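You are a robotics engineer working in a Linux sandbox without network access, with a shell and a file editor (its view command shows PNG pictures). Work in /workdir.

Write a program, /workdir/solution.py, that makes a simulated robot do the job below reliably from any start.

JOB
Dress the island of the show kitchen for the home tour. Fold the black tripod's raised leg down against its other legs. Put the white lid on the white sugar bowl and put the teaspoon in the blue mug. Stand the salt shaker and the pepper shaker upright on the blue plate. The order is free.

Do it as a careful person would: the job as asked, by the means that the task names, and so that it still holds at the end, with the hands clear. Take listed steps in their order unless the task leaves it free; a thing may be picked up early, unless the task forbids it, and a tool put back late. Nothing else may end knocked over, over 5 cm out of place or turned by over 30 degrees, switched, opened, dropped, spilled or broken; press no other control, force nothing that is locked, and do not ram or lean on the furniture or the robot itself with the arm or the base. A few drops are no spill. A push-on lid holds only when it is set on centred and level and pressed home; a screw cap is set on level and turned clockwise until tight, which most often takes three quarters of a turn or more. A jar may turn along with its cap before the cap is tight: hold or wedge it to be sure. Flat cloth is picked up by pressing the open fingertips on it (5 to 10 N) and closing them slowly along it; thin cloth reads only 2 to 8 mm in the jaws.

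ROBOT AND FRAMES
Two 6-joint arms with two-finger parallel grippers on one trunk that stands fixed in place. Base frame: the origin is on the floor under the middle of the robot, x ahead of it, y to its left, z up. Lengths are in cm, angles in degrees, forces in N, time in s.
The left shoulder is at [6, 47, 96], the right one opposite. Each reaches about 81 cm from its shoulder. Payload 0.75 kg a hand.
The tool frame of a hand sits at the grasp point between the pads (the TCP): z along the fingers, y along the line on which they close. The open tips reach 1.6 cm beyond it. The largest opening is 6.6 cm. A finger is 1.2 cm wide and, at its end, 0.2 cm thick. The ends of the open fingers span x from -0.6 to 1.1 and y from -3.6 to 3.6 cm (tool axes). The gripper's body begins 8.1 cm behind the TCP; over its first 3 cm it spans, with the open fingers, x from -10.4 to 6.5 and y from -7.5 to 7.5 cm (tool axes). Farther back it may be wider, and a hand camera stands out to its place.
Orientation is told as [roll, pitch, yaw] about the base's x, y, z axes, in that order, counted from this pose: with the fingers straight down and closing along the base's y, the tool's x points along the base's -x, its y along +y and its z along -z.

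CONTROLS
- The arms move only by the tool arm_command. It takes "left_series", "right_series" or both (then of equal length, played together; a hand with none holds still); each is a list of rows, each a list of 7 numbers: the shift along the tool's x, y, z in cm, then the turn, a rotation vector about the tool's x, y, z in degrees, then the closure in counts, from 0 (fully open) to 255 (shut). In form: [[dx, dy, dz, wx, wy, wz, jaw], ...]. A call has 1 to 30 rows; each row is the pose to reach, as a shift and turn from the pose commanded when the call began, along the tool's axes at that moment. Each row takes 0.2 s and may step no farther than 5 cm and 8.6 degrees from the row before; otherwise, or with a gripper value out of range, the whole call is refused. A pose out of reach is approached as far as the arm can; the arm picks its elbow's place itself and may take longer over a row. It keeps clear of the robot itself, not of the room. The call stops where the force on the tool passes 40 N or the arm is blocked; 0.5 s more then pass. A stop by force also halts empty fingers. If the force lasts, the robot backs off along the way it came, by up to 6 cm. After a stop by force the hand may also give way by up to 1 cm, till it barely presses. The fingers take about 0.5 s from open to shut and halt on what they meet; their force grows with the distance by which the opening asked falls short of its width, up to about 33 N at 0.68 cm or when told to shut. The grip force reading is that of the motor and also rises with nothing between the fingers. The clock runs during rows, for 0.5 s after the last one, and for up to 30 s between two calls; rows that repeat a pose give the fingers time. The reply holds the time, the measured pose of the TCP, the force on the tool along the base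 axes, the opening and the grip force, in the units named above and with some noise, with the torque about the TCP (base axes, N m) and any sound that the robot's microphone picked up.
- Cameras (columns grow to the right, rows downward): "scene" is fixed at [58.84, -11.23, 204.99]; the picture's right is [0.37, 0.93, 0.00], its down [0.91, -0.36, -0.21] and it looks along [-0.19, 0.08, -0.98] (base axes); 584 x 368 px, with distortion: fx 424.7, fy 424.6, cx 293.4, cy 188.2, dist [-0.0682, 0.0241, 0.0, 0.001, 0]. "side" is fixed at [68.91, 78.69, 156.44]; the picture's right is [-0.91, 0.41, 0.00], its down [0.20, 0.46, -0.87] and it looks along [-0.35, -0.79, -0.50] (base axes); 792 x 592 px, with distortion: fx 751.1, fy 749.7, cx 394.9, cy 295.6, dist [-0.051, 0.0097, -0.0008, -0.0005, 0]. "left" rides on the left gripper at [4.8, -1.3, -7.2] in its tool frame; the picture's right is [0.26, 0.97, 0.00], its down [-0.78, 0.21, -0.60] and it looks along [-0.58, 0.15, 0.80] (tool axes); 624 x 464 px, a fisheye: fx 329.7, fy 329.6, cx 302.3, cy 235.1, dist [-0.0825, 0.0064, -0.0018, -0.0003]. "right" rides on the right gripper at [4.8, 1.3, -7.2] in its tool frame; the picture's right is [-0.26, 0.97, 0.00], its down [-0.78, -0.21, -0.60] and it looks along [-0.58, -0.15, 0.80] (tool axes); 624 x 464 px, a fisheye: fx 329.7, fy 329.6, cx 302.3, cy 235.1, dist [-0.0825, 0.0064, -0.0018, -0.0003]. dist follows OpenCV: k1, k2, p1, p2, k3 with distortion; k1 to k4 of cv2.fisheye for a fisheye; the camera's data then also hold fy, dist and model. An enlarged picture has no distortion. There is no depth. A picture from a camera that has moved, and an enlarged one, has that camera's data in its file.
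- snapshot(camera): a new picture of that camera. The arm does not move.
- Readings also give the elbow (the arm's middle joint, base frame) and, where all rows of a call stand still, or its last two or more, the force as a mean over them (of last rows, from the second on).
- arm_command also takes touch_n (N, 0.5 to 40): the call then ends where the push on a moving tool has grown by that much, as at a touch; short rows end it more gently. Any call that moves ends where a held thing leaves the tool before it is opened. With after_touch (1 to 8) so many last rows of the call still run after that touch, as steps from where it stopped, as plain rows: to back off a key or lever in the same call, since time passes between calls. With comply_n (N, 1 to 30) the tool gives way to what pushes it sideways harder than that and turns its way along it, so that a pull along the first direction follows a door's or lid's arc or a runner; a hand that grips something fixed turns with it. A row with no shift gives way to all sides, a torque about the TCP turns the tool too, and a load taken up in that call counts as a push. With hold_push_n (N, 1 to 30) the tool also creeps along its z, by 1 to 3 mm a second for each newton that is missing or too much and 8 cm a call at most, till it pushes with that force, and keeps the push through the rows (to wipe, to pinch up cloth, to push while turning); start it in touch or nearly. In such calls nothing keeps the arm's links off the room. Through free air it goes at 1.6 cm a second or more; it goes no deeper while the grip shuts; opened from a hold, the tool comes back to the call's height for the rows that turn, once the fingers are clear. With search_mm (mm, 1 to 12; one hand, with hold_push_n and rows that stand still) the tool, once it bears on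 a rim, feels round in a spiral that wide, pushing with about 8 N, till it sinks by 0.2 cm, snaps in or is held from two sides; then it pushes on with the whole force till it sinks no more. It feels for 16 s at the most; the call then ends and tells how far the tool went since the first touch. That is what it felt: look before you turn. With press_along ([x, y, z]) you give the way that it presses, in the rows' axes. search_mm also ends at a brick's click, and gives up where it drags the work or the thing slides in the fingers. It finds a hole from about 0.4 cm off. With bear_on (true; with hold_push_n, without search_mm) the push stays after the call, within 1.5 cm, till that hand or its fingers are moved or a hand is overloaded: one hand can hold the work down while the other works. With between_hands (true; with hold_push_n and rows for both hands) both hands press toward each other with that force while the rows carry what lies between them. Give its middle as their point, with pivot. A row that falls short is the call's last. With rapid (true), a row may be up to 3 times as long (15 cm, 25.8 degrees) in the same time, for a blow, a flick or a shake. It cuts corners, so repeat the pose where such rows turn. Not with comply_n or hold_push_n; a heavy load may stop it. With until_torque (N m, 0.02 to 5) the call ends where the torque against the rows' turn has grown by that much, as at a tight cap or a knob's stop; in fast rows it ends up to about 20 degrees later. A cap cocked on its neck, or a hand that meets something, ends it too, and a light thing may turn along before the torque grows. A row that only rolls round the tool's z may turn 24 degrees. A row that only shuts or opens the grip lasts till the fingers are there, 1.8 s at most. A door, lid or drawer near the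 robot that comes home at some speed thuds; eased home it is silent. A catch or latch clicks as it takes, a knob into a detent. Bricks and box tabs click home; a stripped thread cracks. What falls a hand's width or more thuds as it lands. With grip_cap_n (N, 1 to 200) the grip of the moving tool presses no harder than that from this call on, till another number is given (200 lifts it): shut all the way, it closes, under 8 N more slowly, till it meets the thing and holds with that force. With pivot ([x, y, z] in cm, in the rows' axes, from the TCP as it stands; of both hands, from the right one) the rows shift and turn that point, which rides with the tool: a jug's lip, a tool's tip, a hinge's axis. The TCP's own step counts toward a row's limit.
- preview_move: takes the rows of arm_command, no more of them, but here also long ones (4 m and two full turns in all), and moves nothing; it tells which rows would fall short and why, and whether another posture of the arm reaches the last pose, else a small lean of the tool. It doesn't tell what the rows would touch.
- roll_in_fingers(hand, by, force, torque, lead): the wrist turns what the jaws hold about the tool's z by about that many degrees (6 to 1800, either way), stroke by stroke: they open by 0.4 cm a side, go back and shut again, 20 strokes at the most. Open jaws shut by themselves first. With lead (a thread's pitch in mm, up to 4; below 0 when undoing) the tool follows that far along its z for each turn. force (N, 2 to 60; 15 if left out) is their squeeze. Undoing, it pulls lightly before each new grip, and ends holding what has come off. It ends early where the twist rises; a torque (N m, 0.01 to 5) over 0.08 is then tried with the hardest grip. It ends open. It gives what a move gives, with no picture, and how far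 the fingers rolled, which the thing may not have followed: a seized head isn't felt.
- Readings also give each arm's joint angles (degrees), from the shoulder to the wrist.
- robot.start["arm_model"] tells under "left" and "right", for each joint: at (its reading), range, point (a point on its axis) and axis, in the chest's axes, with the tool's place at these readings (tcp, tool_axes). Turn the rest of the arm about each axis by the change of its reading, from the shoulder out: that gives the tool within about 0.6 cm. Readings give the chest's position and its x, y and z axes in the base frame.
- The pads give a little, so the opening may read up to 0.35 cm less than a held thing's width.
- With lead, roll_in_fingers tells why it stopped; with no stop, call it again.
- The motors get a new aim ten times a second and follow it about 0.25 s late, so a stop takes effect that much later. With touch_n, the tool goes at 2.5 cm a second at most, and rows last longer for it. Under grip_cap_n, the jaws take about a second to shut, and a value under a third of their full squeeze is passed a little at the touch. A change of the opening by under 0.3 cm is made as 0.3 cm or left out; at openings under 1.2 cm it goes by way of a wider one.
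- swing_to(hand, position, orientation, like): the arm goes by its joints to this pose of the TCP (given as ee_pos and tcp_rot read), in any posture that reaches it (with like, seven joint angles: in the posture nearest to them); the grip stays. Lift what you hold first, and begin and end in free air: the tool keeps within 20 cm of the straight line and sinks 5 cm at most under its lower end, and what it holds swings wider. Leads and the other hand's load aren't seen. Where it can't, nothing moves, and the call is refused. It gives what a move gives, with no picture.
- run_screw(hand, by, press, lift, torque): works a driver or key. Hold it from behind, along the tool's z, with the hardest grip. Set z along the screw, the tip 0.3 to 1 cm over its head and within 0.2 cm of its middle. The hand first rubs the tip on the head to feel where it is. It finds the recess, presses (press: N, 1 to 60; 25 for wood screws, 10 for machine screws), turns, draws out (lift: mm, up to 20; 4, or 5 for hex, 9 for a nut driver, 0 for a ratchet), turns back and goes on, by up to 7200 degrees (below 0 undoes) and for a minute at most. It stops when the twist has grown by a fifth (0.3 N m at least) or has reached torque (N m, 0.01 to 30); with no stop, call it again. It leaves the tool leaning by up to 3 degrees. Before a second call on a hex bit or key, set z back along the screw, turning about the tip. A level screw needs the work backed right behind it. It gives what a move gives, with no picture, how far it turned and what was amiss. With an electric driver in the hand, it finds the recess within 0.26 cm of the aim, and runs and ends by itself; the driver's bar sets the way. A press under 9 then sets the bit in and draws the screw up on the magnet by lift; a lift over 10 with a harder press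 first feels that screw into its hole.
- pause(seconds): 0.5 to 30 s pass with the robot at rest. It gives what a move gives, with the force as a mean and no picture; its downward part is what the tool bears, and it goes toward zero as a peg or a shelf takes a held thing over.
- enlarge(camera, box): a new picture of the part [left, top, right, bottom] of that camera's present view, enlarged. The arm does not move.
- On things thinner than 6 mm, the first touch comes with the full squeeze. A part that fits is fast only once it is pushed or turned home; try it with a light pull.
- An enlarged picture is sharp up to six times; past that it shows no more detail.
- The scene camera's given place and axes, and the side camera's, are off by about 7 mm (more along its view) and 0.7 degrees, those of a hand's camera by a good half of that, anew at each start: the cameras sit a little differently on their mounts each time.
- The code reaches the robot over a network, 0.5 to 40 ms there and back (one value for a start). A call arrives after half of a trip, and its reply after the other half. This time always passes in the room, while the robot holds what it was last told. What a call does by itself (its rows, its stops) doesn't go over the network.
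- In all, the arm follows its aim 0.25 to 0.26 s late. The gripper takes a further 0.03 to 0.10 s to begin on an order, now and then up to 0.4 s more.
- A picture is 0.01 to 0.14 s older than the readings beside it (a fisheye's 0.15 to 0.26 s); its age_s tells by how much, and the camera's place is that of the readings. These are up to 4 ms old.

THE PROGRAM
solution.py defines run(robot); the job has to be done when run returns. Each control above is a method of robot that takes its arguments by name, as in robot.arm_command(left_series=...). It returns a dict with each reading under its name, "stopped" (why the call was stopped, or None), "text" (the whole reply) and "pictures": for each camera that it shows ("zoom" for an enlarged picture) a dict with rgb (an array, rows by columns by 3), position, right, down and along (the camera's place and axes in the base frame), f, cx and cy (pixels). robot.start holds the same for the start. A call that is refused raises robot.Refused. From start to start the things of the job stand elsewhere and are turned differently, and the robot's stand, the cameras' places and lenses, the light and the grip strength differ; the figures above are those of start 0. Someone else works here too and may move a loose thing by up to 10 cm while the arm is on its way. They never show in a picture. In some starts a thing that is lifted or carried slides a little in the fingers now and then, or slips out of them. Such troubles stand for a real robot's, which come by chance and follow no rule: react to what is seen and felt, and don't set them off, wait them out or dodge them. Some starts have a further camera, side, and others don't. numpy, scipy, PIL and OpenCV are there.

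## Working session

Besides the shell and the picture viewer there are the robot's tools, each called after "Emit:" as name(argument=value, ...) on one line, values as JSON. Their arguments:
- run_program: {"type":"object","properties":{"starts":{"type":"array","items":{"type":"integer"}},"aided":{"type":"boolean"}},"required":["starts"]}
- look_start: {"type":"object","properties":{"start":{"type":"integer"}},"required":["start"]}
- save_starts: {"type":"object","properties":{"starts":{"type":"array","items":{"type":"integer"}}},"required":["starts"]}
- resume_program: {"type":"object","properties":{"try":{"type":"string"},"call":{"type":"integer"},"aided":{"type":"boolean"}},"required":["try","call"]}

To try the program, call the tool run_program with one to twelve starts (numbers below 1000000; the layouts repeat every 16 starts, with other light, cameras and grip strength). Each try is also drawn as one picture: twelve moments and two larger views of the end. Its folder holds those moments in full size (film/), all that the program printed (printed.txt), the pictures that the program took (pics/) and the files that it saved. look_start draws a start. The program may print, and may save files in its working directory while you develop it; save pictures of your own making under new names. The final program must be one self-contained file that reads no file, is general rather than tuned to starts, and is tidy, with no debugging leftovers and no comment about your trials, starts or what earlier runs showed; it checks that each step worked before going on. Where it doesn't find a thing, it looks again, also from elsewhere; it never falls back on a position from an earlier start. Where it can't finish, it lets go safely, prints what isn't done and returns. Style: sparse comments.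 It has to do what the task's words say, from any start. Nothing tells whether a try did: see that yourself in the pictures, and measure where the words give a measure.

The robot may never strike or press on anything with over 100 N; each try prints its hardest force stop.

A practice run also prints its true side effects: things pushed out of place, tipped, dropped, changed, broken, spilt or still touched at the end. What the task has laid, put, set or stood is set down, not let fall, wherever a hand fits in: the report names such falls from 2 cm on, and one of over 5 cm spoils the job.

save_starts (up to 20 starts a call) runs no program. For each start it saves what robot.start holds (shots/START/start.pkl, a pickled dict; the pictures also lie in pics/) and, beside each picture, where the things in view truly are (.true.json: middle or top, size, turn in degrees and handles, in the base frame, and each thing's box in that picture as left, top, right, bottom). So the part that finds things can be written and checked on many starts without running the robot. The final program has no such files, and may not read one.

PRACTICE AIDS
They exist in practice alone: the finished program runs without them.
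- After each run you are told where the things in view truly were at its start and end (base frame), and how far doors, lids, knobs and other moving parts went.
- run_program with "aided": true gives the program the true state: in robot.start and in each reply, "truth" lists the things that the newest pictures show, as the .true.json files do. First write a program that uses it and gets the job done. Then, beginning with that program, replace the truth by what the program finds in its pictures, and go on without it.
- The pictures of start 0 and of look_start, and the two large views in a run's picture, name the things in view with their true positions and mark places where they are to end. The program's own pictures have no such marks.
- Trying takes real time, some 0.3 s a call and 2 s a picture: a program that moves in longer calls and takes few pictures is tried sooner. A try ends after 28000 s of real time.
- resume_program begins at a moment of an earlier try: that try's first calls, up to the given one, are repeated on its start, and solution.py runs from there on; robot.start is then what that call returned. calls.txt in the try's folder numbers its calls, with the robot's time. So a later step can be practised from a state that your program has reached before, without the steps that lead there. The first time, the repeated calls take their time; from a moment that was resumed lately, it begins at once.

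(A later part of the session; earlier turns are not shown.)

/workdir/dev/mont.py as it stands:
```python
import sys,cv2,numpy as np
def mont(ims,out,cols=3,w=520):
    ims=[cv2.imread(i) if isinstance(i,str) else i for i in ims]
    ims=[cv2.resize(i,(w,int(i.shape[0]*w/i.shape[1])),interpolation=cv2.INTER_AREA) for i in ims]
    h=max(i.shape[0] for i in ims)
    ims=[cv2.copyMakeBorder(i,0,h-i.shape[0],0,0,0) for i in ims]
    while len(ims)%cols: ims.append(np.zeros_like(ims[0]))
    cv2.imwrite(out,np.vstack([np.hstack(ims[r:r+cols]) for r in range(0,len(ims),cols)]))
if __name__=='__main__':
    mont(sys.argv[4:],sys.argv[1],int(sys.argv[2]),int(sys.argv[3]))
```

View /workdir/runs/029_start119/film.png

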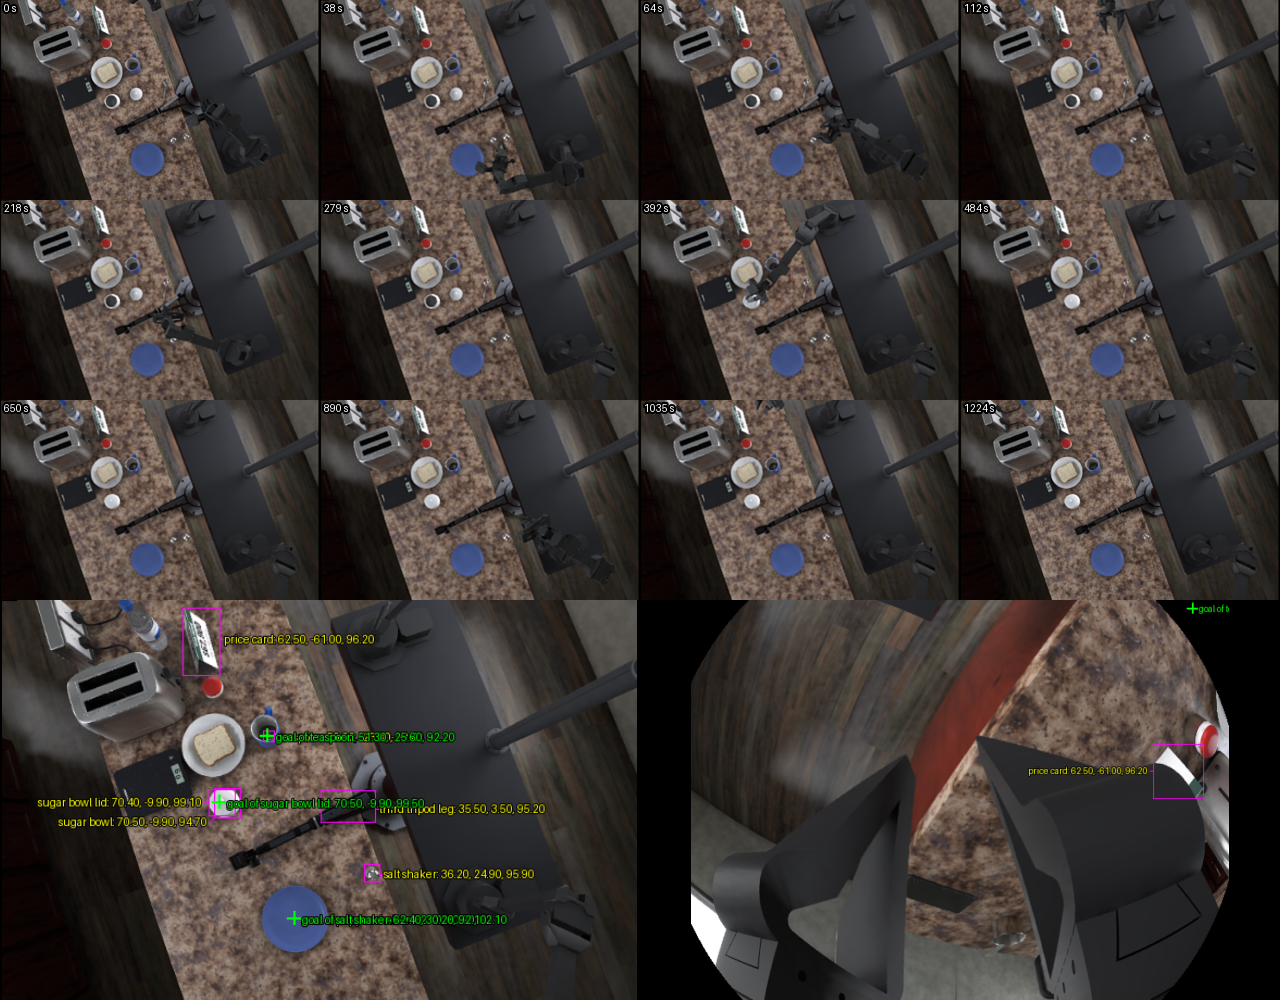

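```bash
cd /workdir; sed -n 259,270p runs/029_start119/calls.txt | tr '\n' ';'; P=runs/029_start119/pics; python dev/mont.py dev/m.png 3 430 $P/294_left.png $P/298_left.png $P/299_zoom.png; python - <<'E'
import glob,cv2,sys
sys.path.insert(0,'dev')
from mont import mont
ims=[]
for s in range(114,126):
    im=cv2.imread(sorted(glob.glob(f'runs/029_start{s}/film/11_*.png'))[0])
    cv2.putText(im,str(s),(8,30),0,1,(0,255,255),2); ims.append(im)
mont(ims,'dev/end029.png',3,480)
E
```

```text
259 667.2 s arm_command;260 668.1 s arm_command;261 670.0 s arm_command;262 670.0 s snapshot;263 670.6 s enlarge;264 674.5 s arm_command;265 676.0 s arm_command;266 678.0 s arm_command;267 680.5 s arm_command;268 684.3 s arm_command;269 688.0 s arm_command;270 688.8 s swing_to;
```

View /workdir/dev/m.png

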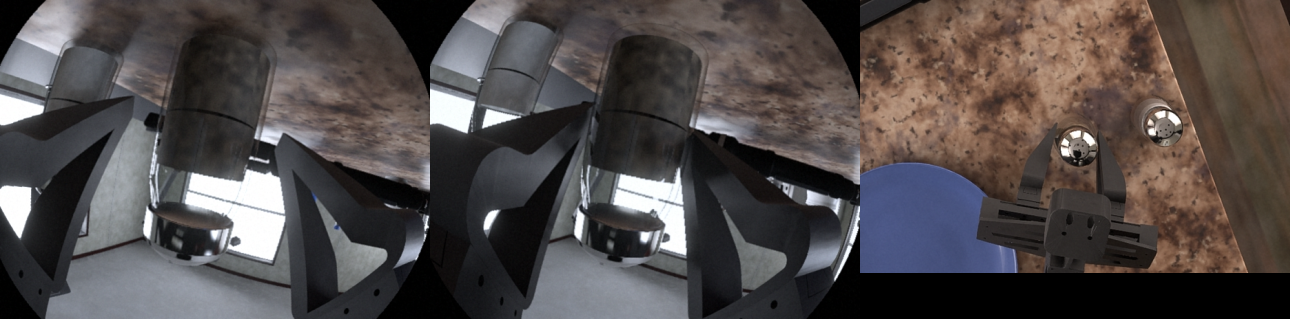

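View /workdir/runs/029_start114/film.png

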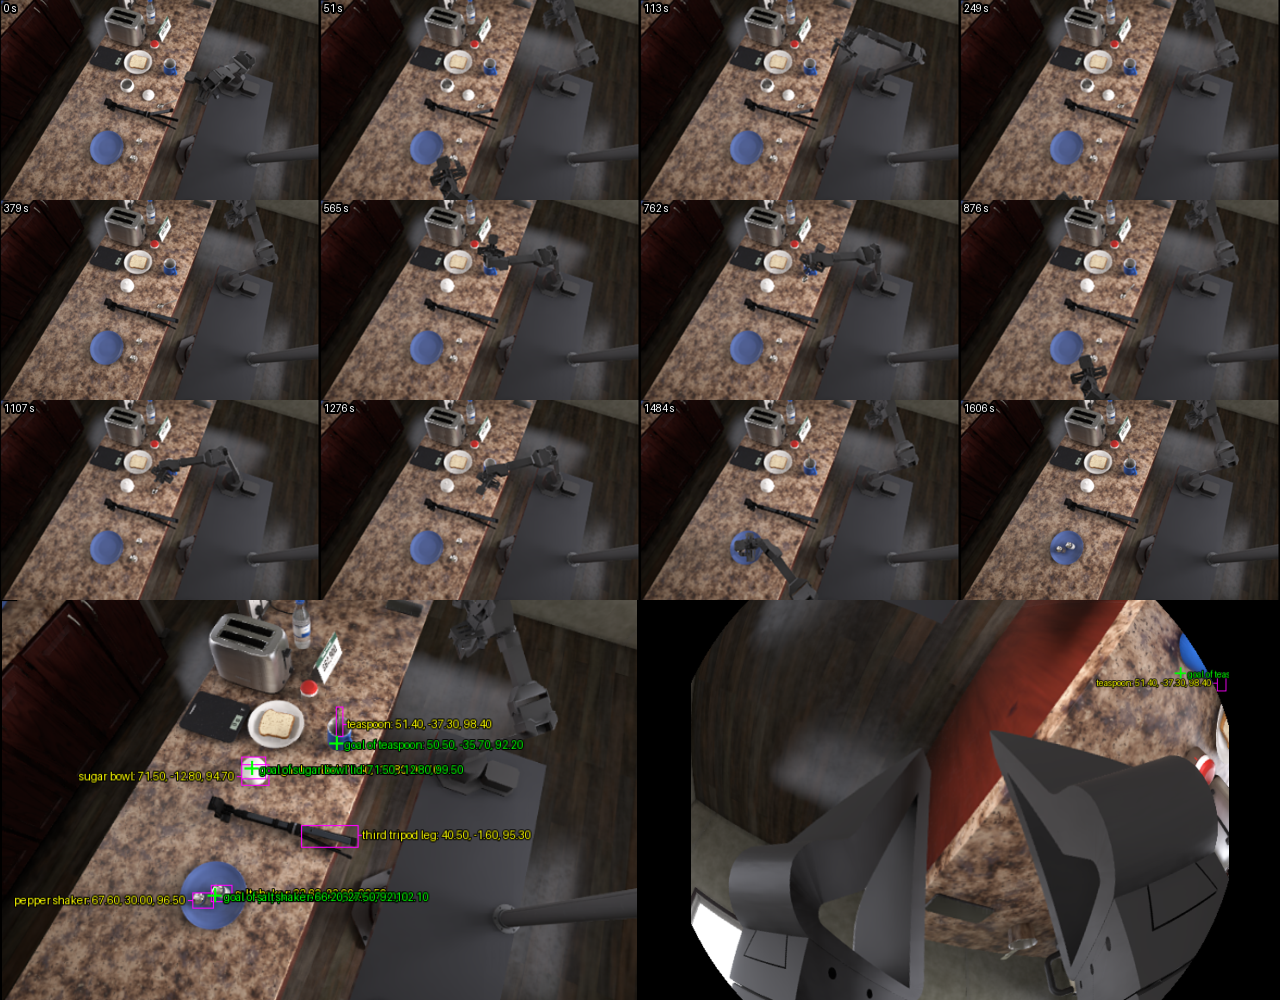

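View /workdir/dev/end029.png

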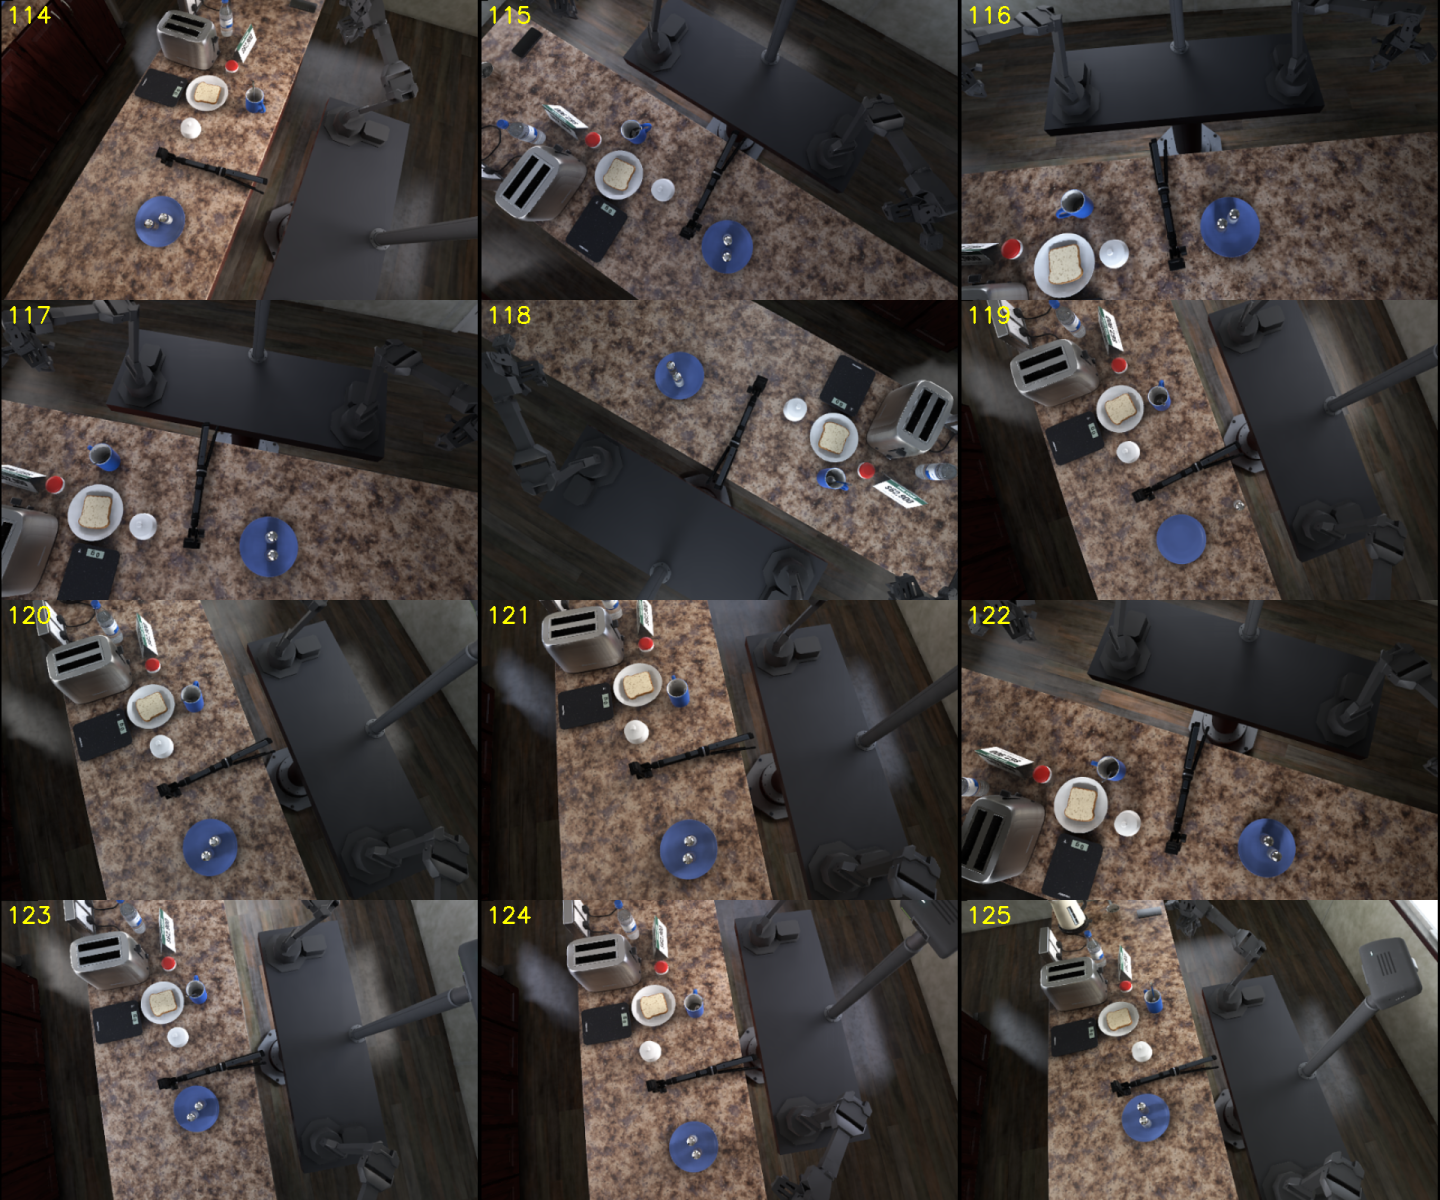

